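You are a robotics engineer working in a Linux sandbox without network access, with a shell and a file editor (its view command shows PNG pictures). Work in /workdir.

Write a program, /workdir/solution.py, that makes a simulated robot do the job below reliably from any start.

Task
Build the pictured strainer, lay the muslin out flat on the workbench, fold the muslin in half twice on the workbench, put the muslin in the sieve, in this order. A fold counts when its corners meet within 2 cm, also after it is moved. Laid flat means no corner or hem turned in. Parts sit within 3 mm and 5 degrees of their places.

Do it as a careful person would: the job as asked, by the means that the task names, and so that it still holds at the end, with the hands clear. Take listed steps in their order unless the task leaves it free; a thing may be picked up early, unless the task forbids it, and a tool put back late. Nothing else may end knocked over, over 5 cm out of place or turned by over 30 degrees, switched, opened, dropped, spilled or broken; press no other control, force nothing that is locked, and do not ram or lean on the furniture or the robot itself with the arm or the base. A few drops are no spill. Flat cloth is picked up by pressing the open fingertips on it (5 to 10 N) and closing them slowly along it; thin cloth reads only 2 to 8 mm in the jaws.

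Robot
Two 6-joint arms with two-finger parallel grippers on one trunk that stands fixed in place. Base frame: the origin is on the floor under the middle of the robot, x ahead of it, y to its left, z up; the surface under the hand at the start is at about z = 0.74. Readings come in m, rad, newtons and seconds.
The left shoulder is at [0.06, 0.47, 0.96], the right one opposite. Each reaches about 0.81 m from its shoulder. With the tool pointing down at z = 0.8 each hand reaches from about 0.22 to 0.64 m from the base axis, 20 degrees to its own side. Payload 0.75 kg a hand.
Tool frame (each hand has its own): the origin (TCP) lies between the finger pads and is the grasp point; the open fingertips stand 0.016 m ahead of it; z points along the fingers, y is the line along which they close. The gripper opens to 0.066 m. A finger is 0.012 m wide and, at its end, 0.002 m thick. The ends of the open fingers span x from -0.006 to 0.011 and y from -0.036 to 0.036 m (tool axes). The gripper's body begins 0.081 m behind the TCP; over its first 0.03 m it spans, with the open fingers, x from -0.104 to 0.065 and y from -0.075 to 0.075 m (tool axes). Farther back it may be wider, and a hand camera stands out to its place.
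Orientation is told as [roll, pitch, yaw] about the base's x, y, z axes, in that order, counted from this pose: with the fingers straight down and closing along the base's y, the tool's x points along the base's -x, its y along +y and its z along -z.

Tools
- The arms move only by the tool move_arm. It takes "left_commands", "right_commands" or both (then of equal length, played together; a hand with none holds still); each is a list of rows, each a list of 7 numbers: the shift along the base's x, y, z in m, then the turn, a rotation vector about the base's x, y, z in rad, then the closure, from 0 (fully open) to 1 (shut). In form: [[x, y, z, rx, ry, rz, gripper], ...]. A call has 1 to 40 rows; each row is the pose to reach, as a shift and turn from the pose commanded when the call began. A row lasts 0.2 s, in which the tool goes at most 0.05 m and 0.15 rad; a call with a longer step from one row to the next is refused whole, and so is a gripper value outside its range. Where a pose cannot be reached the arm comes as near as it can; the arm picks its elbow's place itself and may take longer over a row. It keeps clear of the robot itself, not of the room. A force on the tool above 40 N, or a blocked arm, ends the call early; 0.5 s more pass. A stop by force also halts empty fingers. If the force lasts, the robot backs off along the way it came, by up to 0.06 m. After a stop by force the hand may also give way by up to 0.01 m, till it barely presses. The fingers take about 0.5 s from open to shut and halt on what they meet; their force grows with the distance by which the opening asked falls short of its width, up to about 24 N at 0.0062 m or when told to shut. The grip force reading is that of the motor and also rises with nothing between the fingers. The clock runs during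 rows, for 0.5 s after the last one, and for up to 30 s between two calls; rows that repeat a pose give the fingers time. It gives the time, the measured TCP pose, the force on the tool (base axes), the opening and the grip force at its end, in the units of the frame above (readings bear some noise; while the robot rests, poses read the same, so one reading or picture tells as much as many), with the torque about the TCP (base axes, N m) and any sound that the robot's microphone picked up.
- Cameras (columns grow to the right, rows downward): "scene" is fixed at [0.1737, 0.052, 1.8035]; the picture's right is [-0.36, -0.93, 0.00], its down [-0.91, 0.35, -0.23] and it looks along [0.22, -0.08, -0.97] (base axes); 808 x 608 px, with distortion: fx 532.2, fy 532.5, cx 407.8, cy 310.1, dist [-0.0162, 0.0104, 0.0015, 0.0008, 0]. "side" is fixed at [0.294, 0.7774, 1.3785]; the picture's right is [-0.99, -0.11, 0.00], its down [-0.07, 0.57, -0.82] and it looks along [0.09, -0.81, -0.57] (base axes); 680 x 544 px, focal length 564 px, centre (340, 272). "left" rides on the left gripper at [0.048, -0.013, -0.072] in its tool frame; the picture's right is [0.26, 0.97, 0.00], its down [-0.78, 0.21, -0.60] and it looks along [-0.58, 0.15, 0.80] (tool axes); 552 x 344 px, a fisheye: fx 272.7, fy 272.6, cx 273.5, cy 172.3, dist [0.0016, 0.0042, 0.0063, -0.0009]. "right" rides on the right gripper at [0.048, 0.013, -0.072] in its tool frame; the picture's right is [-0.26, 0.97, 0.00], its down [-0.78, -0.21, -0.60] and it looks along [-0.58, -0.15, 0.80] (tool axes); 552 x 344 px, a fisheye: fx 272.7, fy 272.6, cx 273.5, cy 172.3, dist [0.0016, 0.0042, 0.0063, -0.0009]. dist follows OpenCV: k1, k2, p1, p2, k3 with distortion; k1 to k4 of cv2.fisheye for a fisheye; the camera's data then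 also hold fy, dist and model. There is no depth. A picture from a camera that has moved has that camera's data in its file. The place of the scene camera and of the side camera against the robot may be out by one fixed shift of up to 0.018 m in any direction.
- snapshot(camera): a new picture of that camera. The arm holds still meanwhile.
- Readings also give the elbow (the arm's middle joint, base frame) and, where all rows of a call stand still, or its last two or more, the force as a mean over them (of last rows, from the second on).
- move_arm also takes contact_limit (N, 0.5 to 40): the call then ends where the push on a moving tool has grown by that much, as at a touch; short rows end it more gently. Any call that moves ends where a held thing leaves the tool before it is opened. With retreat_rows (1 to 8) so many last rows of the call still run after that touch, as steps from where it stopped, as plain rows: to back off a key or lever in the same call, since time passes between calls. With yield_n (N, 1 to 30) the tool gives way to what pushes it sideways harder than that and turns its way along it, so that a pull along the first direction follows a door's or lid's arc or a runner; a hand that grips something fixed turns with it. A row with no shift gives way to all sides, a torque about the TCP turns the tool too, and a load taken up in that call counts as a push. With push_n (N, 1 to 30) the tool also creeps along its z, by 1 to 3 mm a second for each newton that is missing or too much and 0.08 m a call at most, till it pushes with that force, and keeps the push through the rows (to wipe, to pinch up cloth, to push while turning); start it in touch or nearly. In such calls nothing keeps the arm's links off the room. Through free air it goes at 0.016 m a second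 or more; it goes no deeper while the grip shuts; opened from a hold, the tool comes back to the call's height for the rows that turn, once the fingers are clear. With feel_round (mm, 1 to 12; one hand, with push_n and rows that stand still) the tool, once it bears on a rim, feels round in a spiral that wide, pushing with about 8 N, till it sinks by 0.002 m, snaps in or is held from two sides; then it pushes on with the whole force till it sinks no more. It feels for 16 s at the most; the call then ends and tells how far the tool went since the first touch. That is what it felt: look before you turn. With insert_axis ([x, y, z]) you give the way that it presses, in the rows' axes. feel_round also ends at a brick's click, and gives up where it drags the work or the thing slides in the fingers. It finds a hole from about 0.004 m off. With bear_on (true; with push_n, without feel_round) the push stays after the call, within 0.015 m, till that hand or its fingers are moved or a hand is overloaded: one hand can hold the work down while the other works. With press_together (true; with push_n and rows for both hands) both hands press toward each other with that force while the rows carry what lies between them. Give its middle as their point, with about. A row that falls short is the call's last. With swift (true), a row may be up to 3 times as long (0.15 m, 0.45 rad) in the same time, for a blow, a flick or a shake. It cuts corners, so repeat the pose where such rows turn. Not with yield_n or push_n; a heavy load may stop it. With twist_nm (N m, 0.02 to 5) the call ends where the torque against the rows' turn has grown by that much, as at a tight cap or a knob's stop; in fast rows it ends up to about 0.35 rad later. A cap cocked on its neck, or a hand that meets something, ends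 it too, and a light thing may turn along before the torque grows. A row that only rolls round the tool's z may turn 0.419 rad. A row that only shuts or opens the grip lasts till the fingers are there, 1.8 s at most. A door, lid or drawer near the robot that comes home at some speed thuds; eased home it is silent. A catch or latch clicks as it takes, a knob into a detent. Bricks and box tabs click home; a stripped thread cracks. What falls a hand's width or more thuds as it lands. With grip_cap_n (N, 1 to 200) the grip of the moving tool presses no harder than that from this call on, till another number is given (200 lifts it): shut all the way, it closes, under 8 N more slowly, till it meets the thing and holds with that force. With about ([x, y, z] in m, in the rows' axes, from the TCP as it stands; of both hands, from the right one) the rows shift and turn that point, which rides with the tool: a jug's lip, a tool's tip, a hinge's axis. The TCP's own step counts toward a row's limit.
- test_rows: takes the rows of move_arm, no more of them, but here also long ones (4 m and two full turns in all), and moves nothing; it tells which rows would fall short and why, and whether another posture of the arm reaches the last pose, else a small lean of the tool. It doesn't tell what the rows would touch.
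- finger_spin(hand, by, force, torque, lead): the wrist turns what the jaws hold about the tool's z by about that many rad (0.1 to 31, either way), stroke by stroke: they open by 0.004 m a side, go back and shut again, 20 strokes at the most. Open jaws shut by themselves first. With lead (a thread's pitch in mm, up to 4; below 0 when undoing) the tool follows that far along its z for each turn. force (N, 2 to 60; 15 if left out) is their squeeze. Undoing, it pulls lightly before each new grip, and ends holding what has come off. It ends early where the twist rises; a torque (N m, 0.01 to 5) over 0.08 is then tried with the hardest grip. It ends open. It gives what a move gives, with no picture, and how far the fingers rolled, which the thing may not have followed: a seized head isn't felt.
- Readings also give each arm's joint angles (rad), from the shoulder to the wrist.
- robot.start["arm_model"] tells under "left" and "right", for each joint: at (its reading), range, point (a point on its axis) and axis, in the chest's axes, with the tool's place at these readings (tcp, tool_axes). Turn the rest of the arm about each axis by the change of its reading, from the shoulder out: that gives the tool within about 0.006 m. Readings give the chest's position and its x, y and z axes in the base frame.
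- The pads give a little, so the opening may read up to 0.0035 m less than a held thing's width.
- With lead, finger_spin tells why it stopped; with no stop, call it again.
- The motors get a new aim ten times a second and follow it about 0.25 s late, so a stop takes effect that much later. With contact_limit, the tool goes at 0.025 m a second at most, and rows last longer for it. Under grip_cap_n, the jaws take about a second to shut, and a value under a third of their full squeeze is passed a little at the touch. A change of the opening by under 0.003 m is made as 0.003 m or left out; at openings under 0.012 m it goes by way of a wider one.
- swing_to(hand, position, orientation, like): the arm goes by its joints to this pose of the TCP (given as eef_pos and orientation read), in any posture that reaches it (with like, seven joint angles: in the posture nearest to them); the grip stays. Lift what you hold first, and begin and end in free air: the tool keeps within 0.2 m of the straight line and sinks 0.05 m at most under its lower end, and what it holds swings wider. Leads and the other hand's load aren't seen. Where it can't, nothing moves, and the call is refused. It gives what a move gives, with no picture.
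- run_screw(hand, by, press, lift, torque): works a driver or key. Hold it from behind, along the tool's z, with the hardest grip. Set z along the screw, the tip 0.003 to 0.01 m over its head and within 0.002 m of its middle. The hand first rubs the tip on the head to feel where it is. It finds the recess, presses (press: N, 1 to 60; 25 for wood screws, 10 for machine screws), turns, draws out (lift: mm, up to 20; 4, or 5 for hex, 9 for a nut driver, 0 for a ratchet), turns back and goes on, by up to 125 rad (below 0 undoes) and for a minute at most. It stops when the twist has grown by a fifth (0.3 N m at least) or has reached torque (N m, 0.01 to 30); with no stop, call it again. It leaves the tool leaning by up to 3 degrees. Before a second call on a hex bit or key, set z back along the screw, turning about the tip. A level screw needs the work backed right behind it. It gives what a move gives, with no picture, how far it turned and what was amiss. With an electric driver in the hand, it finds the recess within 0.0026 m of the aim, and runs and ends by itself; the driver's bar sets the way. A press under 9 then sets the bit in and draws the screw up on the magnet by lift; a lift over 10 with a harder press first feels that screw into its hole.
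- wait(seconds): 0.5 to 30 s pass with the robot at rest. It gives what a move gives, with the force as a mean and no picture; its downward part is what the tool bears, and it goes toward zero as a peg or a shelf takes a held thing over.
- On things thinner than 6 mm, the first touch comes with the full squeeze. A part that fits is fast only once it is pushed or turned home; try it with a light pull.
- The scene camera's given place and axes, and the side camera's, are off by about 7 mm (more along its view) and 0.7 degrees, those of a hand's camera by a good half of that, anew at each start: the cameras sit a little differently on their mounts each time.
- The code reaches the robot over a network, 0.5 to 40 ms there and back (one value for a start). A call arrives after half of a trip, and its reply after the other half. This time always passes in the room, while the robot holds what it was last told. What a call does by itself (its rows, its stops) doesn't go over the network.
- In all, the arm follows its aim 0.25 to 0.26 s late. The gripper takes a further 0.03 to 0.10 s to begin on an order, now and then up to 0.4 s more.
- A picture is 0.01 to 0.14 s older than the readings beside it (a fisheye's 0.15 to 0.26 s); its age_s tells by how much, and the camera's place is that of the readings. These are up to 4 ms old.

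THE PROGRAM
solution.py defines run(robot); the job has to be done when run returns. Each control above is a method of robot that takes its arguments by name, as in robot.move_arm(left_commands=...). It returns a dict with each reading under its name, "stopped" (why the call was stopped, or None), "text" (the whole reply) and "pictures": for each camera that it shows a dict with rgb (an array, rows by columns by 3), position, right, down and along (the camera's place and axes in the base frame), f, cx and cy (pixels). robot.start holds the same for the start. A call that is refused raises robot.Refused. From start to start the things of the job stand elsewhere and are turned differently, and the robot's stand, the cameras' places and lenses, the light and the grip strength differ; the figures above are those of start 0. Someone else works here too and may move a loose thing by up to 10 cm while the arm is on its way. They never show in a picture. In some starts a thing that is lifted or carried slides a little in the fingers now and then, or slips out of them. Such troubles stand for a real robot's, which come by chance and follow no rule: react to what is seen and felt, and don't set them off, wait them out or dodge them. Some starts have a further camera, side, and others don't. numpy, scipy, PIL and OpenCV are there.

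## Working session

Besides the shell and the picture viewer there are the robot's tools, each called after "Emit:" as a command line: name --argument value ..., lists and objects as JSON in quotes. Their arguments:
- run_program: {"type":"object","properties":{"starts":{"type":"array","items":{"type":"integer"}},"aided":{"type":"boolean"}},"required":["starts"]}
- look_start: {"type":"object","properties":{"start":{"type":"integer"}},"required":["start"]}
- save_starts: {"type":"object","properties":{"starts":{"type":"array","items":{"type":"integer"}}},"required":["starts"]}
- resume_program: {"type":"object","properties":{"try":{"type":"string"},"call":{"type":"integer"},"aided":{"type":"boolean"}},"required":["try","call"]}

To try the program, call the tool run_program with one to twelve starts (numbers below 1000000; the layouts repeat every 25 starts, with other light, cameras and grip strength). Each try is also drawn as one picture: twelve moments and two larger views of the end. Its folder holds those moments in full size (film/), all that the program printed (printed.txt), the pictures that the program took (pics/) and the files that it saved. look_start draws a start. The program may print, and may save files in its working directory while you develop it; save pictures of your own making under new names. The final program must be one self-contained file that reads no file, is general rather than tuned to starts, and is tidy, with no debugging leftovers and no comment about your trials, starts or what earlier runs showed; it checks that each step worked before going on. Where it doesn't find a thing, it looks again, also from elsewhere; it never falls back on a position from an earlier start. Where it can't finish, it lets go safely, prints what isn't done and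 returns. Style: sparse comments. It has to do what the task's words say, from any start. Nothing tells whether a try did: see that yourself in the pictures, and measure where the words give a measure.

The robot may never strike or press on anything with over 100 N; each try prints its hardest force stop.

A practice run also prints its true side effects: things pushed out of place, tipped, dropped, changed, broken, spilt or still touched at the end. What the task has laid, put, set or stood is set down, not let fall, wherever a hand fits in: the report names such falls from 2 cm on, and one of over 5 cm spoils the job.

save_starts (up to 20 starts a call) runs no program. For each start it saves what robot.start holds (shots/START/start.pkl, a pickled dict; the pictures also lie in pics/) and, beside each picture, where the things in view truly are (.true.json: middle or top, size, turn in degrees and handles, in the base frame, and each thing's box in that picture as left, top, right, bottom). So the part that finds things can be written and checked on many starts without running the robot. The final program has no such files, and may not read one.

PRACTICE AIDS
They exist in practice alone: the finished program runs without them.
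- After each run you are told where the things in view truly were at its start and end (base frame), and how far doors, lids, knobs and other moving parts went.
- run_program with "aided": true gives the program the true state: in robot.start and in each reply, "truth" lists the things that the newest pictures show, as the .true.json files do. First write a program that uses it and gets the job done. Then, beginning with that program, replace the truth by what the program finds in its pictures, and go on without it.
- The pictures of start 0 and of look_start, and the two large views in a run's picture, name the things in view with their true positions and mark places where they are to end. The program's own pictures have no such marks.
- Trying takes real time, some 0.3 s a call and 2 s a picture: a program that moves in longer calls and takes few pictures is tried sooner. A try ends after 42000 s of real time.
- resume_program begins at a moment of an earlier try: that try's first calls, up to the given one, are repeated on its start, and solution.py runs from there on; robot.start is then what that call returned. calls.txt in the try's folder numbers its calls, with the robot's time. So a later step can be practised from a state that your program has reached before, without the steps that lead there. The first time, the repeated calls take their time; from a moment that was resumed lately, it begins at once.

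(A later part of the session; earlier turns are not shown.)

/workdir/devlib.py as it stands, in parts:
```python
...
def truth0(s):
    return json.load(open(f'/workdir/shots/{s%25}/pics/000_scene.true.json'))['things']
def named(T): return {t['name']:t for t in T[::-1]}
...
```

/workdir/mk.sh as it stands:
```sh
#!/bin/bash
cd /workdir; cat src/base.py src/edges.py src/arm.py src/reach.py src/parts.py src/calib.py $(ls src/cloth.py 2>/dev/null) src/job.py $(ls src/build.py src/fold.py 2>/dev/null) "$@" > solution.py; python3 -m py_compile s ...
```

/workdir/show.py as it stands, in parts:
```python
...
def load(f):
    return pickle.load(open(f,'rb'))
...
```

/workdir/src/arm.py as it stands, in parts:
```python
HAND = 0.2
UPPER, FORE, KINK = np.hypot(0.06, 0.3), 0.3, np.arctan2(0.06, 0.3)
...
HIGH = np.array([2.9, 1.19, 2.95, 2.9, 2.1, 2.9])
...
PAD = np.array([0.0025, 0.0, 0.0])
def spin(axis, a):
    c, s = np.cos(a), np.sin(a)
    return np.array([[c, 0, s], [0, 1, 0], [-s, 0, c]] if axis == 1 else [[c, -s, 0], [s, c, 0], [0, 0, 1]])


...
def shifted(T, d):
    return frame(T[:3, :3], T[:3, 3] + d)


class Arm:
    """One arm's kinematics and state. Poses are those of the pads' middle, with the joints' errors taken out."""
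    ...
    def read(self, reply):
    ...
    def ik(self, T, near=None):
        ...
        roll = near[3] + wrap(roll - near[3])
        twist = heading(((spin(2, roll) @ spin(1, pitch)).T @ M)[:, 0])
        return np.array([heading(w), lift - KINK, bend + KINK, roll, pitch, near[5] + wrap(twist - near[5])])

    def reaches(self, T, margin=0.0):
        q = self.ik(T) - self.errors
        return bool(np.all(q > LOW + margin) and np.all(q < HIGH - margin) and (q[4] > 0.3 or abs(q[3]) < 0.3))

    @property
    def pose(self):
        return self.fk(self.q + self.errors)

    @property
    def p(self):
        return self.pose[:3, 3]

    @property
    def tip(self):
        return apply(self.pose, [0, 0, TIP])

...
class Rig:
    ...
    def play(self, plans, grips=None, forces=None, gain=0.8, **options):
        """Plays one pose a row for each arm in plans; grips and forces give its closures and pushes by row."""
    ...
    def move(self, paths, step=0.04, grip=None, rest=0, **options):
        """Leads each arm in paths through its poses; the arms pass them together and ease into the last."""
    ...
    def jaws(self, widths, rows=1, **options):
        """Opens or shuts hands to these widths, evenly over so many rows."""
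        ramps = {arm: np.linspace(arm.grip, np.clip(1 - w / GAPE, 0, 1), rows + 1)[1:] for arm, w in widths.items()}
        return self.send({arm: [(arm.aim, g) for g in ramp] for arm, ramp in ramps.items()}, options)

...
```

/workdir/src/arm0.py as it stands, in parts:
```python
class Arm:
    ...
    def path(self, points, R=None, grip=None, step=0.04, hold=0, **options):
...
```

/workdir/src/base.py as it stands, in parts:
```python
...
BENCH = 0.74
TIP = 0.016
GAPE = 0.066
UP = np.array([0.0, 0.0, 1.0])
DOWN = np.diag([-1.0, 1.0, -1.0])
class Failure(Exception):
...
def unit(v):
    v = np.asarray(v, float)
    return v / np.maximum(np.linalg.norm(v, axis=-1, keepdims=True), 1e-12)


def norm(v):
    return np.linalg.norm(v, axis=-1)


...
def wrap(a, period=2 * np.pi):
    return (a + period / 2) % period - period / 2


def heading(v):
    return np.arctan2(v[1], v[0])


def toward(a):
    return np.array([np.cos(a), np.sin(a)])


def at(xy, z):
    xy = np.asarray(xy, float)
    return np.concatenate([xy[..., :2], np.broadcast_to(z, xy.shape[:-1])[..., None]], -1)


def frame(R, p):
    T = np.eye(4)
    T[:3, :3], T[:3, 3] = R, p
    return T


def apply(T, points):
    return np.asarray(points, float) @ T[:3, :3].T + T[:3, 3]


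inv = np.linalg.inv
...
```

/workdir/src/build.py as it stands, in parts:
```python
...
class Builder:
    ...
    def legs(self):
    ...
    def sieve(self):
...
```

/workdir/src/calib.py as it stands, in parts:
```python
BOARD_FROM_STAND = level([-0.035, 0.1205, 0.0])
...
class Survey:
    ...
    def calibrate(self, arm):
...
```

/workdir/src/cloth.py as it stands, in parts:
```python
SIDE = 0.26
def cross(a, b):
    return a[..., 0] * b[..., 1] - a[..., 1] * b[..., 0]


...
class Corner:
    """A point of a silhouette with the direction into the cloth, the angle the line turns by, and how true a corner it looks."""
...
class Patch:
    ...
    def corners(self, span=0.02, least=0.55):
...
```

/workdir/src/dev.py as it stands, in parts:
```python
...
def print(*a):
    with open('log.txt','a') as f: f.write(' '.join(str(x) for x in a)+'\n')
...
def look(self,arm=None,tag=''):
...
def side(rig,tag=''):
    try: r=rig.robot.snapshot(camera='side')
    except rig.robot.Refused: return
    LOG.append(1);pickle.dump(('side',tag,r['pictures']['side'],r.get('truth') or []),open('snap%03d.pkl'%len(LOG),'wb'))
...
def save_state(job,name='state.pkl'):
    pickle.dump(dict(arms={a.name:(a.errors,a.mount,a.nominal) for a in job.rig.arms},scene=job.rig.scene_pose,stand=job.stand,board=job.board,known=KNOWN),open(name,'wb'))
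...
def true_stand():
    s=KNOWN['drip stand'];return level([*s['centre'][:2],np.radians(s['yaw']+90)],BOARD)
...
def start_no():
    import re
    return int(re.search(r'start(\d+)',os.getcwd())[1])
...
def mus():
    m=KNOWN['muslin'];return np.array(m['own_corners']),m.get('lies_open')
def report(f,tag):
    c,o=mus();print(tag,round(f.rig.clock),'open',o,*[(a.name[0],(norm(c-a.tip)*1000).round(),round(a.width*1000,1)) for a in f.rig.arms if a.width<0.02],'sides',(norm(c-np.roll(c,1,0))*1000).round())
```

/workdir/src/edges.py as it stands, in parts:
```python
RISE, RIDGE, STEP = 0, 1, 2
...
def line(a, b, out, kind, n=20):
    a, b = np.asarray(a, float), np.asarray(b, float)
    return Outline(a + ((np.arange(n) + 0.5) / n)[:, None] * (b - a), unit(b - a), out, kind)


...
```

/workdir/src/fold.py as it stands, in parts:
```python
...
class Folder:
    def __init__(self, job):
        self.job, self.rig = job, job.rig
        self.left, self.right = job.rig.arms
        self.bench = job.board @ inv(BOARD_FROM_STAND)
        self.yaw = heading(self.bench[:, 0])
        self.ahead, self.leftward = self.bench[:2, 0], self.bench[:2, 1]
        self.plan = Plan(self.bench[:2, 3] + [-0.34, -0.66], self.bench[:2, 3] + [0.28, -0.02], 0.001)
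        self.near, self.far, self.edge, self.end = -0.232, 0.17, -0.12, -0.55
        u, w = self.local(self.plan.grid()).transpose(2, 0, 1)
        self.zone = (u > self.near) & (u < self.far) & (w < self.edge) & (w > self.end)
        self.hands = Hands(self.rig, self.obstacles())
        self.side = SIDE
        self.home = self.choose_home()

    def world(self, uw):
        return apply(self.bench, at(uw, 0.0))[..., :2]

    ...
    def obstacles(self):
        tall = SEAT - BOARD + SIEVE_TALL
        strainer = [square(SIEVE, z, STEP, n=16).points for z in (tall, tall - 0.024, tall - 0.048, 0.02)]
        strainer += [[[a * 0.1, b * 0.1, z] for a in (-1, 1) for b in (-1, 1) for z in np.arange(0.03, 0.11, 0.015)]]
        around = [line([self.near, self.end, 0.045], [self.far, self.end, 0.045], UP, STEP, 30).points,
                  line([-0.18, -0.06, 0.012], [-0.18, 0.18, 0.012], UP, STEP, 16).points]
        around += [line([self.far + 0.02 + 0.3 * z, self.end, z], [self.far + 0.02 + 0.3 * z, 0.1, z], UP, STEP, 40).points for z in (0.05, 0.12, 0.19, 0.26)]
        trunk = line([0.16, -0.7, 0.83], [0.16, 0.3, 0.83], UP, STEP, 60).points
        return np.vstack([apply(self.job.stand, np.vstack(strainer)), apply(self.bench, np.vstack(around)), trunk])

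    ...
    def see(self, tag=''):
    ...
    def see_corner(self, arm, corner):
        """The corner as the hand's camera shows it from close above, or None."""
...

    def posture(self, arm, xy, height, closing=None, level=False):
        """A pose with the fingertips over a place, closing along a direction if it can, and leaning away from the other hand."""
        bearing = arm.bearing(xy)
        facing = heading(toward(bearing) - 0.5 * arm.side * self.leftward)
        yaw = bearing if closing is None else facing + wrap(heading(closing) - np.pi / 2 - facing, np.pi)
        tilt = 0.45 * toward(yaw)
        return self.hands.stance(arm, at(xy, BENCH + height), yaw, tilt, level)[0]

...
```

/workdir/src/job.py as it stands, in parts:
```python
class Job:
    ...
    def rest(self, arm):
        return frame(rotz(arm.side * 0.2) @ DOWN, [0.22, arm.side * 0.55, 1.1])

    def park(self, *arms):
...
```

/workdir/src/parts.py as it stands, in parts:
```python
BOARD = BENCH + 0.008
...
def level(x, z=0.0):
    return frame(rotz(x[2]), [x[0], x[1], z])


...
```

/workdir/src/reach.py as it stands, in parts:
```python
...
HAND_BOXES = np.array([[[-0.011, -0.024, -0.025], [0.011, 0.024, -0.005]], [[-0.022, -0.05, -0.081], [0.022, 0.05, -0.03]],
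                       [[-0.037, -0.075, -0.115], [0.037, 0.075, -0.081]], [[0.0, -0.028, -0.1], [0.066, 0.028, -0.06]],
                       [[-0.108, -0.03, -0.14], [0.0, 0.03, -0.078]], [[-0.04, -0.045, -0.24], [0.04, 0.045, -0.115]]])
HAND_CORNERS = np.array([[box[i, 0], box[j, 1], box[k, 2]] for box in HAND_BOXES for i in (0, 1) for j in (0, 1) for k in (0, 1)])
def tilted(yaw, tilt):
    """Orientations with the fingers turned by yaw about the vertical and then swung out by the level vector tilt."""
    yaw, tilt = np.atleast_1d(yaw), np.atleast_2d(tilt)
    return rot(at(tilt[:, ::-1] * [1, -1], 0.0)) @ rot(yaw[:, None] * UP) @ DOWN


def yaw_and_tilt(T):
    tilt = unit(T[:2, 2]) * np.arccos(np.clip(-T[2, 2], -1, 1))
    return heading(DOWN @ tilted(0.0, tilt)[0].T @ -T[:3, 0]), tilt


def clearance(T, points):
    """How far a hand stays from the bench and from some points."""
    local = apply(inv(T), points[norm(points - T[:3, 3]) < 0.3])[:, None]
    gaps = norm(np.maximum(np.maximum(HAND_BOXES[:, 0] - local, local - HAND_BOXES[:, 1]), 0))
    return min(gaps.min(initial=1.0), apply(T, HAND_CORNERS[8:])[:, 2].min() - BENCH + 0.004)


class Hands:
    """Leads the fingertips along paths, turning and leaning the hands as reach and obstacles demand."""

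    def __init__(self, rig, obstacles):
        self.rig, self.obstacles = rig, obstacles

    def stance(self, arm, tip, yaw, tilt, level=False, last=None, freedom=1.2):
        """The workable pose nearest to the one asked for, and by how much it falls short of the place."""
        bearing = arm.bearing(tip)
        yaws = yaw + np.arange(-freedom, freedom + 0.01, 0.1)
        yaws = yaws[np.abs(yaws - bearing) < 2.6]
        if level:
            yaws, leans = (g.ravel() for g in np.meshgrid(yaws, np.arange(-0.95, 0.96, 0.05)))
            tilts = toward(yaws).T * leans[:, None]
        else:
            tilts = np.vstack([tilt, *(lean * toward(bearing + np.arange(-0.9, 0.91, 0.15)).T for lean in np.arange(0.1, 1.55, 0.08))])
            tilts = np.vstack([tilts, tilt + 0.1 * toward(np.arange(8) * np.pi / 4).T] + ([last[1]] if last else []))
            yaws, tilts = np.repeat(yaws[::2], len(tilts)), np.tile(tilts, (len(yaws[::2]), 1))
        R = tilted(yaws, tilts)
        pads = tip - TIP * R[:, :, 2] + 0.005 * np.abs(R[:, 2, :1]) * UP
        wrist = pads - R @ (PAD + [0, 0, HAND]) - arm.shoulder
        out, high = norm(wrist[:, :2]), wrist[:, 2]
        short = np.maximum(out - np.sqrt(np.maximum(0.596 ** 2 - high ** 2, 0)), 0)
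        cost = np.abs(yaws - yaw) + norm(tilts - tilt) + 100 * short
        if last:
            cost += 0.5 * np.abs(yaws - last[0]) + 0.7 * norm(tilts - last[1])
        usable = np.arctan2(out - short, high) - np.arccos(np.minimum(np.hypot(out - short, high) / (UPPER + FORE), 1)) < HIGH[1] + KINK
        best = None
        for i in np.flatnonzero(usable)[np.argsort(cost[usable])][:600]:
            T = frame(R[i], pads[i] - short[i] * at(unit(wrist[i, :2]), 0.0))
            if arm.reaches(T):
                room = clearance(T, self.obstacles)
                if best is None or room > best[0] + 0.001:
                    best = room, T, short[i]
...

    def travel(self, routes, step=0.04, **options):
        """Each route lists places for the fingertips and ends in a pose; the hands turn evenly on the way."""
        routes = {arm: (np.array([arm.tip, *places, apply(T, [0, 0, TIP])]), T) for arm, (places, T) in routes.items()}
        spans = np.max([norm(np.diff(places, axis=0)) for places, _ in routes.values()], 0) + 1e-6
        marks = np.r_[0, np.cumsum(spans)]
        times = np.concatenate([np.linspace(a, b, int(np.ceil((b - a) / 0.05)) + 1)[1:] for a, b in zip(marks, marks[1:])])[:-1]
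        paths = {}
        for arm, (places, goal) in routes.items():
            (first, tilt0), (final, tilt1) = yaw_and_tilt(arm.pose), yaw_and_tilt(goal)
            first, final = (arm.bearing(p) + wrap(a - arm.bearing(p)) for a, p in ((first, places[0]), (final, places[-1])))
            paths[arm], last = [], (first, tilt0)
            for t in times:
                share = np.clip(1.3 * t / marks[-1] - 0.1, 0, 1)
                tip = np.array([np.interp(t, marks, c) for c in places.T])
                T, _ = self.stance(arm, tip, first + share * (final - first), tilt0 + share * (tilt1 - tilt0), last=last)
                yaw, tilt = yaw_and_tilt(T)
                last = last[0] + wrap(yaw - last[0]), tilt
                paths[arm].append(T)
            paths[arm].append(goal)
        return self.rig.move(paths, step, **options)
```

View /workdir/v/a.png

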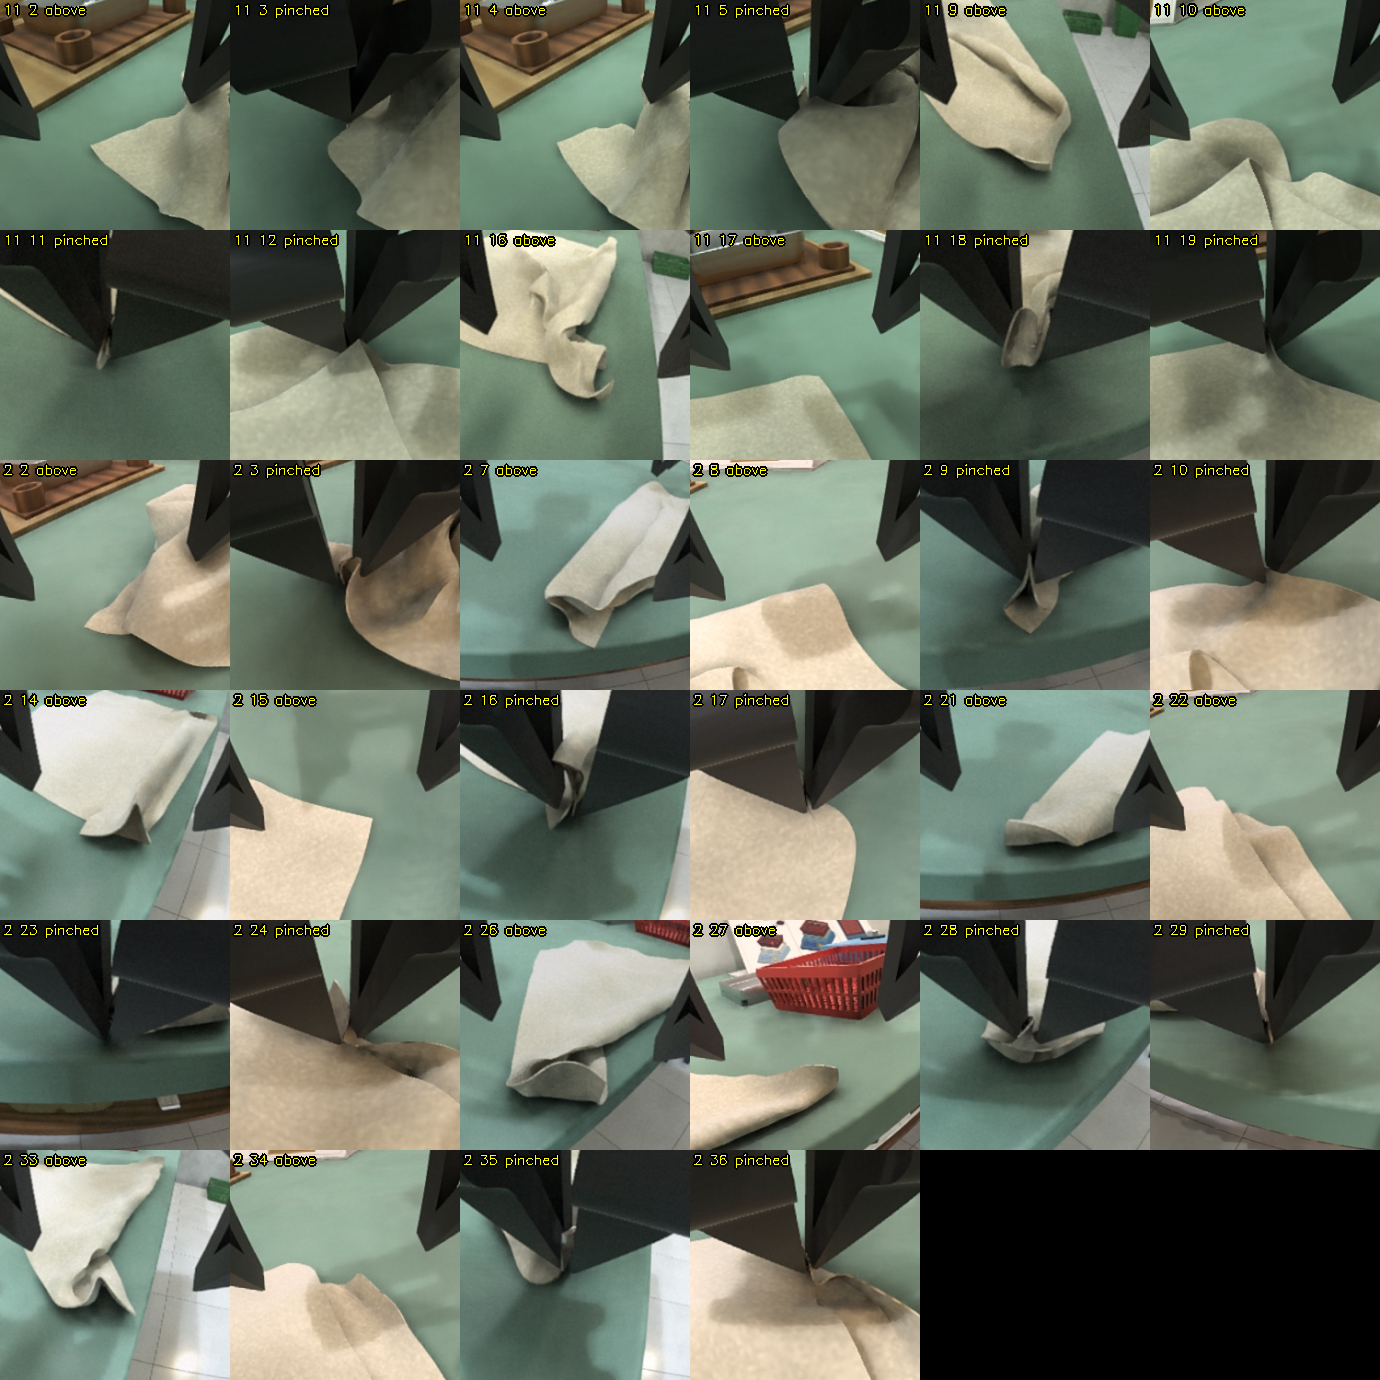

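```bash
cd /workdir && cat > t23.py <<'E'
from devlib import *
SL=np.array([.06,.47]);SR=np.array([.06,-.47])
rows=[]
for s in range(25):
    T=named(truth0(s));st=T['drip stand'];yaw=np.radians(wrap(st['yaw']+90,90))
    B=level([*st['centre'][:2],yaw]);W=lambda u,w:apply(B,[u,w,0])[:2]
    d=lambda S,u,w:norm(W(u,w)-S)
    rows.append((d(SL,.04,-.135),f"{s:2d} st {st['centre'][0]:.2f} {st['centre'][1]:+.2f} {np.degrees(yaw):+.0f} | L nl {d(SL,-.22,-.135):.3f} lm {d(SL,-.09,-.135):.3f} fl {d(SL,.04,-.135):.3f} nm {d(SL,-.22,-.265):.3f} nr {d(SL,-.22,-.395):.3f}| R nl {d(SR,-.22,-.135):.3f} lm {d(SR,-.09,-.135):.3f} fl {d(SR,.04,-.135):.3f} stand {d(SR,0,0):.3f} Lstand {d(SL,0,0):.3f} xnl {W(-.22,-.135)[0]:.3f} xnr {W(-.22,-.395)[0]:.3f}"))
for _,r in sorted(rows): print(r)
import pickle
st=pickle.load(open('shots/0/start.pkl','rb'));a=Arm('left',st)
for h in (0,.02,.05,.1,.13,.2,.28):
    best=(0,0)
    for lean in np.arange(0,1.8,.05):
        for r in np.arange(.83,.5,-.002):
            R=spin(1,-lean)@DOWN;tip=np.array([.06+r,.47,BENCH+h]);T=frame(R,tip-TIP*R[:,2])
            if a.reaches(T) and apply(T,HAND_CORNERS[8:])[:,2].min()>BENCH: best=max(best,(r,lean));break
    print(h,np.round(best,3))
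print([j['range'] for j in st['arm_model']['left']['joints']] if 'joints' in st['arm_model']['left'] else st['arm_model']['left']['range'])
E
python3 t23.py
```

```text
16 st 0.49 +0.21 +2 | L nl 0.460 lm 0.531 fl 0.621 nm 0.579 nr 0.702| R nl 0.578 lm 0.643 fl 0.725 stand 0.805 Lstand 0.507 xnl 0.279 xnr 0.288
20 st 0.50 +0.18 -2 | L nl 0.464 lm 0.539 fl 0.633 nm 0.581 nr 0.703| R nl 0.568 lm 0.624 fl 0.700 stand 0.786 Lstand 0.521 xnl 0.271 xnr 0.262
14 st 0.51 +0.20 +0 | L nl 0.468 lm 0.542 fl 0.635 nm 0.585 nr 0.707| R nl 0.576 lm 0.638 fl 0.718 stand 0.800 Lstand 0.523 xnl 0.285 xnr 0.285
11 st 0.50 +0.19 +1 | L nl 0.476 lm 0.547 fl 0.636 nm 0.596 nr 0.719| R nl 0.562 lm 0.626 fl 0.708 stand 0.788 Lstand 0.521 xnl 0.279 xnr 0.284
 2 st 0.54 +0.23 -3 | L nl 0.446 lm 0.536 fl 0.640 nm 0.554 nr 0.670| R nl 0.629 lm 0.687 fl 0.762 stand 0.849 Lstand 0.540 xnl 0.316 xnr 0.303
 5 st 0.49 +0.17 -1 | L nl 0.480 lm 0.552 fl 0.642 nm 0.598 nr 0.721| R nl 0.552 lm 0.612 fl 0.692 stand 0.775 Lstand 0.528 xnl 0.273 xnr 0.268
13 st 0.47 +0.14 +6 | L nl 0.534 lm 0.585 fl 0.658 nm 0.660 nr 0.787| R nl 0.493 lm 0.571 fl 0.665 stand 0.732 Lstand 0.531 xnl 0.267 xnr 0.294
23 st 0.50 +0.15 +7 | L nl 0.534 lm 0.590 fl 0.666 nm 0.659 nr 0.785| R nl 0.517 lm 0.599 fl 0.697 stand 0.759 Lstand 0.541 xnl 0.295 xnr 0.327
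21 st 0.47 +0.11 +3 | L nl 0.540 lm 0.594 fl 0.669 nm 0.665 nr 0.791| R nl 0.479 lm 0.551 fl 0.641 stand 0.712 Lstand 0.543 xnl 0.256 xnr 0.270
17 st 0.49 +0.13 +6 | L nl 0.546 lm 0.600 fl 0.675 nm 0.671 nr 0.797| R nl 0.497 lm 0.579 fl 0.675 stand 0.739 Lstand 0.549 xnl 0.286 xnr 0.313
10 st 0.47 +0.11 +2 | L nl 0.544 lm 0.600 fl 0.677 nm 0.668 nr 0.794| R nl 0.477 lm 0.548 fl 0.637 stand 0.709 Lstand 0.551 xnl 0.259 xnr 0.268
 4 st 0.49 +0.12 +3 | L nl 0.539 lm 0.598 fl 0.677 nm 0.663 nr 0.788| R nl 0.497 lm 0.572 fl 0.664 stand 0.733 Lstand 0.553 xnl 0.278 xnr 0.292
18 st 0.47 +0.07 +2 | L nl 0.578 lm 0.630 fl 0.703 nm 0.703 nr 0.829| R nl 0.443 lm 0.517 fl 0.611 stand 0.678 Lstand 0.575 xnl 0.257 xnr 0.266
24 st 0.49 +0.08 -1 | L nl 0.562 lm 0.624 fl 0.705 nm 0.684 nr 0.808| R nl 0.467 lm 0.536 fl 0.625 stand 0.698 Lstand 0.582 xnl 0.269 xnr 0.264
19 st 0.48 +0.05 +1 | L nl 0.594 lm 0.649 fl 0.723 nm 0.718 nr 0.844| R nl 0.435 lm 0.512 fl 0.606 stand 0.673 Lstand 0.595 xnl 0.266 xnr 0.271
 0 st 0.48 +0.03 +1 | L nl 0.611 lm 0.663 fl 0.734 nm 0.735 nr 0.862| R nl 0.415 lm 0.493 fl 0.589 stand 0.653 Lstand 0.605 xnl 0.260 xnr 0.265
 8 st 0.51 +0.04 -3 | L nl 0.599 lm 0.663 fl 0.745 nm 0.719 nr 0.842| R nl 0.441 lm 0.512 fl 0.604 stand 0.674 Lstand 0.622 xnl 0.278 xnr 0.265
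22 st 0.50 +0.03 -6 | L nl 0.593 lm 0.662 fl 0.747 nm 0.711 nr 0.833| R nl 0.439 lm 0.504 fl 0.590 stand 0.666 Lstand 0.626 xnl 0.270 xnr 0.243
 7 st 0.50 +0.03 +2 | L nl 0.620 lm 0.674 fl 0.747 nm 0.744 nr 0.870| R nl 0.425 lm 0.509 fl 0.609 stand 0.668 Lstand 0.619 xnl 0.284 xnr 0.293
 6 st 0.49 +0.00 +4 | L nl 0.657 lm 0.702 fl 0.767 nm 0.783 nr 0.910| R nl 0.386 lm 0.477 fl 0.583 stand 0.634 Lstand 0.634 xnl 0.276 xnr 0.294
12 st 0.50 -0.00 -4 | L nl 0.627 lm 0.690 fl 0.770 nm 0.748 nr 0.872| R nl 0.409 lm 0.483 fl 0.576 stand 0.644 Lstand 0.645 xnl 0.272 xnr 0.254
 9 st 0.47 -0.03 -5 | L nl 0.642 lm 0.701 fl 0.777 nm 0.765 nr 0.889| R nl 0.373 lm 0.443 fl 0.536 stand 0.605 Lstand 0.650 xnl 0.244 xnr 0.221
15 st 0.50 -0.01 +3 | L nl 0.663 lm 0.713 fl 0.781 nm 0.788 nr 0.914| R nl 0.394 lm 0.486 fl 0.593 stand 0.643 Lstand 0.650 xnl 0.291 xnr 0.305
 3 st 0.55 +0.01 +0 | L nl 0.653 lm 0.717 fl 0.797 nm 0.774 nr 0.897| R nl 0.438 lm 0.528 fl 0.632 stand 0.686 Lstand 0.672 xnl 0.330 xnr 0.330
 1 st 0.54 -0.01 -5 | L nl 0.651 lm 0.721 fl 0.806 nm 0.768 nr 0.889| R nl 0.423 lm 0.503 fl 0.601 stand 0.664 Lstand 0.684 xnl 0.312 xnr 0.289
0 [0.73 0.85]
0.02 [0.748 1.05 ]
0.05 [0.764 1.15 ]
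0.1 [0.784 1.3  ]
0.13 [0.794 1.35 ]
0.2 [0.81 1.5 ]
0.28 [0.814 1.7  ]
[[-3.05433, 3.05433], [-1.81514, 1.22173], [0.0, 0.0], [0.03491, 3.10669], [-3.05433, 3.05433], [-1.8326, 2.19911], [-3.05433, 3.05433]]
```

```bash
cd /workdir && python3 - <<'E'
import re
p='src/arm.py';s=open(p).read()
s=s.replace('''    @property
    def pose(self):''','''    def awkward(self, R, p):
        """A cost for each of many poses: infinite out of range, and growing as the wrist straightens out of the arm's plane."""
        w = p - R @ (PAD + [0, 0, HAND]) - self.shoulder
        bend = np.arccos(np.clip((norm(w) ** 2 - UPPER ** 2 - FORE ** 2) / (2 * UPPER * FORE), -1, 1))
        lift = np.arctan2(norm(w[:, :2]), w[:, 2]) - np.arctan2(FORE * np.sin(bend), UPPER + FORE * np.cos(bend))
        out = at(unit(w[:, :2]), 0.0)
        forearm = np.sin(lift + bend)[:, None] * out + np.cos(lift + bend)[:, None] * UP
        across = np.cross(UP, out)
        aside, under, along = (np.sum(R[:, :, 2] * axis, -1) for axis in (across, np.cross(across, forearm), forearm))
        pitch, roll = np.arccos(np.clip(along, -1, 1)), np.abs(np.arctan2(aside, under))
        fine = (lift - KINK - self.errors[1] < HIGH[1]) & (pitch < HIGH[4] - 0.1) & (((pitch > 0.38) & (roll < 1.45)) | (np.abs(aside) < 0.012))
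        return np.where(fine, np.maximum(0.6 - pitch, 0) + 0.3 * np.maximum(roll - 0.8, 0), np.inf)

    @property
    def pose(self):''')
s=s.replace("and (q[4] > 0.3 or abs(q[3]) < 0.3))","and (q[4] > 0.3 or abs(np.sin(q[3]) * np.sin(q[4])) < 0.04))")
open(p,'w').write(s)
p='src/reach.py';s=open(p).read()
a=s.index('def clearance');b=s.index('    def travel')
s=s[:a]+'''def clearance(T, points):
    """How far a hand stays from the bench, from the robot's own stand and from some points."""
    local = apply(inv(T), points[norm(points - T[:3, 3]) < 0.3])[:, None]
    gaps = norm(np.maximum(np.maximum(HAND_BOXES[:, 0] - local, local - HAND_BOXES[:, 1]), 0))
    x, _, z = apply(T, HAND_CORNERS[8:]).T
    return min(gaps.min(initial=1.0), z.min() - BENCH + 0.004, np.maximum(x - 0.172, z - 0.89).min())


class Hands:
    """Leads the fingertips along paths, turning and leaning the hands as reach and obstacles demand."""

    def __init__(self, rig, obstacles):
        self.rig, self.obstacles = rig, obstacles

    def stance(self, arm, tip, yaw, tilt, level=False, last=None, freedom=1.2):
        """The workable pose nearest to the one asked for, and by how much it falls short of the place."""
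        bearing = arm.bearing(tip)
        yaws = yaw + np.arange(-freedom, freedom + 0.01, 0.1 if level else 0.2)
        yaws = np.r_[yaws[np.abs(yaws - bearing) < 2.6], [bearing] * int(abs(yaw - bearing) < freedom)]
        if level:
            yaws, leans = (g.ravel() for g in np.meshgrid(yaws, np.arange(-0.95, 0.96, 0.05)))
            tilts = toward(yaws).T * leans[:, None]
        else:
            tilts = np.vstack([tilt, *(lean * toward(bearing + np.arange(-0.9, 0.91, 0.18)).T for lean in np.arange(0.1, 1.7, 0.08))])
            tilts = np.vstack([tilts, [0, 0], tilt + 0.1 * toward(np.arange(8) * np.pi / 4).T] + ([last[1]] if last else []))
            yaws, tilts = np.repeat(yaws, len(tilts)), np.tile(tilts, (len(yaws), 1))
        R = tilted(yaws, tilts)
        pads = tip - TIP * R[:, :, 2] + 0.005 * np.abs(R[:, 2, :1]) * UP
        wrist = pads - R @ (PAD + [0, 0, HAND]) - arm.shoulder
        short = np.maximum(norm(wrist[:, :2]) - span_at(wrist[:, 2]), 0)
        pads -= short[:, None] * at(unit(wrist[:, :2]), 0.0)
        cost = np.abs(yaws - yaw) + norm(tilts - tilt) + 100 * short + arm.awkward(R, pads)
        if last:
            cost += 0.5 * np.abs(yaws - last[0]) + 0.7 * norm(tilts - last[1])
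        best = None
        for i in np.argsort(cost)[:300]:
            if np.isinf(cost[i]) or (best and cost[i] > best[0]):
                break
            T = frame(R[i], pads[i])
            if arm.reaches(T):
                room = clearance(T, self.obstacles)
                total = cost[i] + 40 * max(0.01 - room, 0) + 300 * max(-room, 0) + 3 * (room <= 0)
                if best is None or total < best[0]:
                    best = total, T, short[i] + 0.02 * (room <= 0)
        if best is None:
            raise Failure('a place is out of reach')
        return best[1:]

'''+s[b:]
s=s.replace('''def clearance(T''','''def span_at(height):
    """How far out from the shoulder the wrist gets at a height above it."""
    steep = HIGH[1] + KINK - 0.02
    drop = UPPER * np.cos(steep) - height
    hanging = UPPER * np.sin(steep) + np.sqrt(np.maximum(FORE ** 2 - drop ** 2, 0))
    return np.where(drop > 0.04, hanging, np.sqrt(np.maximum(0.596 ** 2 - height ** 2, 0)))


def clearance(T''')
open(p,'w').write(s)
E
python3 - <<'E'
import os;os.chdir('/workdir')
import sys;sys.path.insert(0,'.')
from devlib import *
for h in np.arange(-.15,.1,.02): print(round(h,2),span_at(np.array(h)))
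E
```

```text
-0.15 0.5120973622311031
-0.13 0.5303128011112903
-0.11 0.5455704483258474
-0.09 0.5583940482748624
-0.07 0.5691312864081204
-0.05 0.5780236749970382
-0.03 0.5852435831212857
-0.01 0.5909154033342483
0.01 0.5951282927839983
0.03 0.5952444875847235
0.05 0.5938989813091111
0.07 0.5918749868004223
0.09 0.5891655115500227
```

```bash
cd /workdir && cp src/fold.py src/fold_old.py && python3 - <<'E'
s=open('/workdir/src/fold.py').read()
a=s.index('    def posture');
s=s[:a]+'''    def posture(self, arm, xy, height, closing=None, level=False, lean=0.25):
        """A pose with the fingertips over a place, closing along a direction if it can, and leaning away from the other hand."""
        bearing = arm.bearing(xy)
        facing = heading(toward(bearing) - 0.5 * arm.side * self.leftward)
        yaw = bearing if closing is None else facing + wrap(heading(closing) - np.pi / 2 - facing, np.pi)
        return self.hands.stance(arm, at(xy, BENCH + height), yaw, lean * toward(yaw), level)[0]

    def grasp(self, arm, corner, closing, depth, T=None):
        """Pose with the fingertips where the inner finger is to press near a corner, and the closing line into the cloth."""
        n = corner.inward
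        if T is None:
            closing = toward(heading(n) + np.clip(wrap(heading(closing) - heading(n), np.pi), -0.8, 0.8))
            T = self.posture(arm, corner.p + depth * n, 0, closing, True)
        e = T[:2, 1] * np.sign(T[:2, 1] @ n + 1e-9)
        return shifted(T, at(corner.p + depth * unit(n + e) - apply(T, [0, 0, TIP])[:2], 0.0)), at(e, 0.0)

    def pinch(self, corners, closing, depth=0.02, spare=0.01, follow=1.0, force=7.0):
        """Pinches a corner with each hand; gives the hands that hold cloth."""
        rig, gap = self.rig, depth + spare
        grasps = {arm: self.grasp(arm, c, c.inward if closing is None else closing, depth) for arm, c in corners.items()}
        over = {arm: shifted(T, 0.035 * UP - 0.025 * at(T[:2, 2], 0.0) - gap / 2 * e) for arm, (T, e) in grasps.items()}
        self.hands.travel({arm: ([at(arm.tip, max(arm.tip[2], BENCH + 0.06)), at(T[:2, 3], BENCH + 0.07)], T) for arm, T in over.items()}, 0.048, grip=0.0)
        for arm, corner in corners.items():
            seen = self.see_corner(arm, corner)
            grasps[arm] = self.grasp(arm, seen or corner, closing, depth, grasps[arm][0])
        self.e = {**self.e, **{arm: e for arm, (T, e) in grasps.items()}}
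        rig.move({arm: [shifted(T, 0.02 * UP - gap / 2 * e), shifted(T, 0.004 * UP - gap / 2 * e)] for arm, (T, e) in grasps.items()}, 0.02, grip=1 - gap / GAPE)
        push = np.r_[0, 0.5, np.ones(9), 0.3][:, None] * -force * UP
        shut = np.r_[0, 0, 0, np.linspace(0, 1, 7)[1:], 1, 1, 1]
        rig.play({arm: [shifted(T, (follow * s - 1) * gap / 2 * e) for s in shut] for arm, (T, e) in grasps.items()},
                 {arm: 1 - (1 - shut) * gap / GAPE for arm in grasps}, {arm: push for arm in grasps})
        if any(arm.grip < 1 for arm in grasps):
            rig.jaws({arm: 0 for arm in grasps}, 2)
        self.pinched = {arm: arm.p - T[:3, 3] for arm, (T, _) in grasps.items()}
        return [arm for arm in grasps if arm.width > 0.0008]

    def withdraw(self, *arms):
        spots = {self.left: self.world([-0.27, 0.02]), self.right: self.world([-0.17, -0.6])}
        self.hands.travel({arm: ([at(arm.tip, max(arm.tip[2], BENCH + 0.1))], self.posture(arm, spots[arm], 0.24)) for arm in arms}, 0.048)

    def lead(self, starts, way, track, closing, step=0.04, **options):
        """Leads each hand along a track of distances from its start along a way, and heights."""
        routes = {}
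        for arm, p in starts.items():
            places = [at(p + d * way, BENCH + h) for d, h in track]
            routes[arm] = places[:-1], self.posture(arm, places[-1][:2], track[-1][1], closing, track[-1][1] < 0.03)
        return self.hands.travel(routes, step, **options)

    def hoist(self, places, height, closing):
        """Lifts the held cloth to hang over some places, and lets it come to rest."""
        routes = {arm: ([at(arm.tip, BENCH + 0.03), at(0.7 * arm.tip[:2] + 0.3 * p, BENCH + 0.6 * height)], self.posture(arm, p, height, closing))
                  for arm, p in places.items()}
        self.hands.travel(routes, 0.035, rest=3)
        return all(arm.width > 0.0008 for arm in places)

    def lay(self, ends, way, length, drag=0.03, height=0.004):
        """Draws hanging cloth out on the bench along a way, until the hands are at their ends."""
        if not self.hoist({arm: p - (length + drag) * way for arm, p in ends.items()}, length + 0.025, way):
            return False
        self.see('hang');side(self.rig);report(self, 'hang')
        self.lead(ends, way, [(-length - drag + 0.01, length + 0.003), (-length + 0.015, length - 0.025), (-0.3 * length, 0.33 * length),
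                              (-0.02, 0.015 + 0.6 * height), (0, height)], way, 0.03)
        return all(arm.width > 0.0008 for arm in ends)
'''
s=s.replace("        self.side = SIDE\n","        self.side = SIDE\n        self.e = {}\n")
s=s.replace("""        trunk = line([0.16, -0.7, 0.83], [0.16, 0.3, 0.83], UP, STEP, 60).points
""","").replace(", trunk])","])")
open('/workdir/src/fold.py','w').write(s)
E
cat >> src/dev.py <<'E'
def true_corners(f):
    G=f.job.stand@inv(true_stand());c=apply(G,mus()[0]);c[:,2]=mus()[0][:,2];return c
def true_corner(f,patch,k):
    c=true_corners(f)[:,:2];p=c[k]
    near=[x for x in patch.corners(0.015,0.4) if norm(x.p-p)<0.02]
    if near: return min(near,key=lambda x:norm(x.p-p))
    i=np.argmin(norm(patch.rim-p))
    return Corner(patch.rim[i] if norm(patch.rim[i]-p)<0.025 else p,unit(patch.middle-p))
def try_build(job):
    job.calibrate();save_state(job)
    b=Builder(job)
    try: b.legs();b.sieve()
    except Failure as e:
        print('FAIL',e);job.rig.jaws({a:0.06 for a in job.rig.arms});job.park()
    save_state(job,'built.pkl')
    print('end',job.rig.clock)
def mm(x): return np.round(np.asarray(x)*1000).astype(int)
E
cat > src/exp12.py <<'E'

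def release(f,arms,kind):
    rig=f.rig;P={a:a.pose for a in arms};E={a:unit(at(P[a][:2,1]*np.sign(P[a][:2,1]@f.e[a][:2]),0.0)) for a in arms}
    def rows(track,press=None):
        rig.play({a:[shifted(P[a],-o*E[a]+z*UP) for o,z,w in track] for a in arms},{a:[1-w/GAPE for o,z,w in track] for a in arms},
                 None if press is None else {a:-np.array(press)[:,None]*UP for a in arms},gain=0)
    if kind in('ground','air15','air25'): rows([(.008,0,.03),(.015,0,.03),(.015,0,.03),(.02,.01,.03),(.025,.04,.03)])
    if kind=='fly': rows([(.012,0,0),(.03,0,.04),(.045,0.005,.04),(.045,.01,.04),(.045,.04,.04)])
    if kind=='rev': rows([(0,-.002,0),(0,-.002,0),*[(w/2,-.002,w) for w in np.linspace(0,.036,7)[1:]],(.018,-.002,.036),(.018,.01,.036),(.018,.04,.036)],[2,5,*[5]*7,0,0])
    if kind=='wipe': rows([(.004,0,.014),(.007,0,.014),(.007,0,.014),(.017,0,.014),(.027,0,.014),(.037,0,.014),(.045,.005,.014),(.045,.04,.014)])
HEIGHT=dict(ground=.002,air15=.015,air25=.025,fly=.015,rev=.002,wipe=.003)

def flatten(f):
    L,R=f.rig.arms
    for it in range(3):
        patch=f.see('state');report(f,'state')
        if mus()[1]>0.88: return True
        c=true_corners(f)[:,:2]
        a=int(np.argmin(norm(c-f.home))) if it else 2
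        b=min(((a+1)%4,(a-1)%4),key=lambda k:f.local(c[k])@[1,0.5]) if it else 3
        cs={L:true_corner(f,patch,a),R:true_corner(f,patch,b)}
        for depth in (0.02,0.025,0.03):
            held=f.pinch(cs,f.ahead,depth)
            print('  pinch',[(x.name,round(x.width*1000,1),mm(f.pinched[x])) for x in cs])
            cs={x:k for x,k in cs.items() if x not in held}
            if not cs: break
            release(f,list(cs),'ground')
        f.lay({L:f.home,R:f.home-(f.side-0.018)*f.leftward},-f.ahead,f.side-0.012,height=0.015)
        report(f,'laid')
        release(f,(L,R),'air15')
        for x in (L,R): f.rig.look(x,'laid')
        f.withdraw(L,R)
    f.see('state');report(f,'state')
    return mus()[1]>0.8

def run(robot):
    job=Job(robot);rig=job.rig
    try_build(job)
    f=Folder(job);L,R=rig.arms
    print('home',f.local(f.home))
    if not flatten(f): return
    print('FLAT',rig.clock)
    kinds=list(HEIGHT);n=start_no()
    for i in range(12):
        patch=f.see('cycle');c=true_corners(f)
        loc=f.local(c[:,:2]);order=[int(np.argmax(loc@d)) for d in ([-1,1],[-1,-1],[1,-1],[1,1])]
        ks={L:order[0],R:order[[2,1,2][i%3]]}
        kind=kinds[(i+n)%6];depth=[0.014,0.022][(i//6+n//6+i)%2]
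        def defect(c,k):
            m=(c[k-1]+c[(k+1)%4])/2
            return 0.184-norm((c[k]-m)[:2]),c[k,2]-BENCH
        cs={a:Corner(true_corner(f,patch,k).p,unit(c[k-2,:2]-c[k,:2])) for a,k in ks.items()}
        before={a:defect(c,k) for a,k in ks.items()}
        diag=(i//2)%2
        held=f.pinch(cs,None if diag else f.ahead,depth)
        W={a:a.width for a in cs};P={a:a.pose for a in cs}
        for a in cs: rig.look(a,'pinched')
        rig.move({a:[shifted(P[a],0.02*UP),shifted(P[a],at(0.04*cs[a].inward,0.08))] for a in cs},0.03)
        rig.move({a:[shifted(P[a],at(0.005*cs[a].inward,0.03)),shifted(P[a],at(-0.003*cs[a].inward,HEIGHT[kind]+BENCH-apply(P[a],[0,0,TIP])[2]))] for a in cs},0.02)
        W2={a:a.width for a in cs}
        release(f,(L,R),kind)
        rig.move({a:[shifted(P[a],at(-0.015*cs[a].inward,0.045))] for a in cs},0.04,grip=0.0)
        nums={a:rig.look(a,'after').number for a in cs}
        f.withdraw(L,R);f.see('x');c2=true_corners(f)
        for a,k in ks.items():
            print('CYC',i,a.name[0],kind,mm(depth),'ang',round(np.degrees(np.arccos(min(f.e[a][:2]@cs[a].inward,1)))),'w',round(W[a]*1000,1),round(W2[a]*1000,1),'off',mm(f.pinched[a]),'def',mm(before[a]),mm(defect(c2,k)),'moved',mm((c2[k]-c[k])[:2]@cs[a].inward),nums[a],mus()[1])
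E
./mk.sh src/dev.py src/exp12.py && cat > t24.py <<'E'
from devlib import *
import time
for _f in ('build','fold'): exec(open(f'/workdir/src/{_f}.py').read())
class RB:
    def __init__(s,n): s.start=pickle.load(open(f'shots/{n}/start.pkl','rb'))
for n in (1,2,9,0):
    job=Job(RB(n));T=named(truth0(n));st=T['drip stand'];job.stand=level([*st['centre'][:2],np.radians(wrap(st['yaw']+90,90))],BOARD);job.board=job.stand@BOARD_FROM_STAND
    f=Folder(job);L,R=job.rig.arms;print(n,'home',f.local(f.home))
    for arm,d,h,lv in ((L,[0,0],0,True),(L,[.28,0],.28,False),(L,[.13,0],.13,False),(R,[0,-.24],0,True),(R,[.24,-.24],0,True),(R,[.28,-.24],.28,False),(R,[.24,0],0,True)):
        t=time.time();xy=f.world(f.local(f.home)+d);P=f.posture(arm,xy,h,f.ahead,lv);y,tl=yaw_and_tilt(P)
        print('  ',arm.name,d,h,'yaw',round(y,2),'tilt',tl.round(2),'miss',((apply(P,[0,0,TIP])-at(xy,BENCH+h))*1000).round(),'q',arm.ik(P).round(2),'room',round(clearance(P,f.hands.obstacles),3),round(time.time()-t,3))
E
python3 t24.py
```

```text
1 home [-0.214 -0.142]
   left [0, 0] 0 yaw -1.66 tilt [-0.03 -0.4 ] miss [-0.  0.  2.] q [-1.11  1.17  0.67 -0.25  0.97  0.66] room 0.027 0.002
   left [0.28, 0] 0.28 yaw -1.66 tilt [ 0.94 -1.11] miss [-16.  19.   3.] q [-0.87  1.04  0.56  0.04  0.08  0.75] room 0.061 0.003
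   left [0.13, 0] 0.13 yaw -1.66 tilt [ 0.8  -0.41] miss [0. 0. 1.] q [-1.16  1.11  0.58  0.74  0.84  0.17] room 0.002 0.018
   right [0, -0.24] 0 yaw 1.48 tilt [0.03 0.3 ] miss [0. 0. 1.] q [ 0.14  0.27  2.55  0.87  0.38 -2.17] room 0.043 0.002
   right [0.24, -0.24] 0 yaw 1.48 tilt [0.02 0.25] miss [0. 0. 1.] q [ 0.05  0.72  1.55  0.33  0.86 -1.65] room 0.044 0.002
   right [0.28, -0.24] 0.28 yaw 1.48 tilt [0.02 0.25] miss [0. 0. 1.] q [ 0.03  0.59  0.8   0.25  1.72 -1.41] room 0.16 0.003
   right [0.24, 0] 0 yaw 1.48 tilt [0.06 0.7 ] miss [0. 0. 3.] q [ 0.35  0.93  1.29  0.92  0.83 -1.75] room 0.014 0.018
2 home [-0.214 -0.23 ]
   left [0, 0] 0 yaw -1.62 tilt [-0.01 -0.25] miss [0. 0. 1.] q [-1.01  0.76  1.48 -0.22  0.71  0.77] room 0.044 0.002
   left [0.28, 0] 0.28 yaw -1.62 tilt [ 0.56 -0.71] miss [0. 0. 3.] q [-0.67  0.78  0.7  -0.26  0.79  1.05] room 0.115 0.003
   left [0.13, 0] 0.13 yaw -1.62 tilt [-0.01 -0.25] miss [0. 0. 1.] q [-0.82  0.89  0.75 -0.18  1.33  0.83] room 0.046 0.003
   right [0, -0.24] 0 yaw 1.52 tilt [0.01 0.15] miss [0. 0. 1.] q [ 0.71  0.39  2.22  0.26  0.44 -1.04] room 0.013 0.002
   right [0.24, -0.24] 0 yaw 1.52 tilt [0.01 0.2 ] miss [0. 0. 1.] q [ 0.37  0.84  1.29  0.23  0.93 -1.28] room 0.009 0.002
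   right [0.28, -0.24] 0.28 yaw 1.52 tilt [0.08 0.32] miss [0. 0. 2.] q [ 0.3   0.71  0.59  0.28  1.65 -1.16] room 0.164 0.003
   right [0.24, 0] 0 yaw 1.42 tilt [0.11 0.74] miss [0. 0. 3.] q [ 0.6   1.17  0.82  0.8   0.77 -1.3 ] room 0.018 0.002
9 home [-0.214 -0.142]
   left [0, 0] 0 yaw -1.66 tilt [-0.03 -0.35] miss [0. 0. 2.] q [-1.23  1.14  0.72 -0.17  0.97  0.5 ] room 0.003 0.005
   left [0.28, 0] 0.28 yaw -1.66 tilt [ 0.81 -1.12] miss [-0.  1.  4.] q [-0.95  1.01  0.56  0.01  0.19  0.7 ] room 0.065 0.003
   left [0.13, 0] 0.13 yaw -1.66 tilt [ 0.91 -0.37] miss [0. 0. 1.] q [-1.31  1.09  0.66  0.96  0.94 -0.07] room 0.005 0.036
   right [0, -0.24] 0 yaw 2.18 tilt [-0.35  0.49] miss [0. 0. 3.] q [-0.08  0.39  2.52  0.67  0.77 -2.89] room 0.009 0.024
   right [0.24, -0.24] 0 yaw 1.48 tilt [0.02 0.25] miss [0. 0. 1.] q [ 0.02  0.56  1.88  0.39  0.71 -1.77] room 0.044 0.002
   right [0.28, -0.24] 0.28 yaw 1.48 tilt [0.02 0.25] miss [0. 0. 1.] q [ 0.01  0.29  1.28  0.25  1.55 -1.48] room 0.16 0.003
   right [0.24, 0] 0 yaw 1.48 tilt [0.06 0.7 ] miss [0. 0. 3.] q [ 0.37  0.76  1.67  1.11  0.7  -2.  ] room 0.014 0.021
0 home [-0.194 -0.158]
   left [0, 0] 0 yaw -1.55 tilt [ 0.01 -0.3 ] miss [0. 0. 1.] q [-1.17  1.12  0.74 -0.13  1.    0.44] room 0.013 0.002
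   left [0.28, 0] 0.28 yaw -1.55 tilt [ 0.79 -0.93] miss [0. 0. 4.] q [-0.87  0.95  0.57  0.01  0.4   0.68] room 0.08 0.004
   left [0.13, 0] 0.13 yaw -1.55 tilt [ 0.2  -0.54] miss [0. 0. 3.] q [-1.    0.98  0.67 -0.15  0.93  0.61] room 0.002 0.01
   right [0, -0.24] 0 yaw 1.59 tilt [-0.01  0.3 ] miss [0. 0. 1.] q [ 0.17  0.27  2.54  0.83  0.41 -2.2 ] room 0.043 0.001
   right [0.24, -0.24] 0 yaw 1.59 tilt [-0.    0.25] miss [0. 0. 1.] q [ 0.11  0.73  1.54  0.33  0.88 -1.68] room 0.044 0.001
   right [0.28, -0.24] 0.28 yaw 1.59 tilt [-0.    0.25] miss [0. 0. 1.] q [ 0.11  0.61  0.76  0.25  1.74 -1.44] room 0.142 0.003
   right [0.24, 0] 0 yaw 1.59 tilt [-0.01  0.55] miss [0. 0. 3.] q [ 0.46  0.92  1.24  0.68  0.85 -1.55] room 0.009 0.009
```

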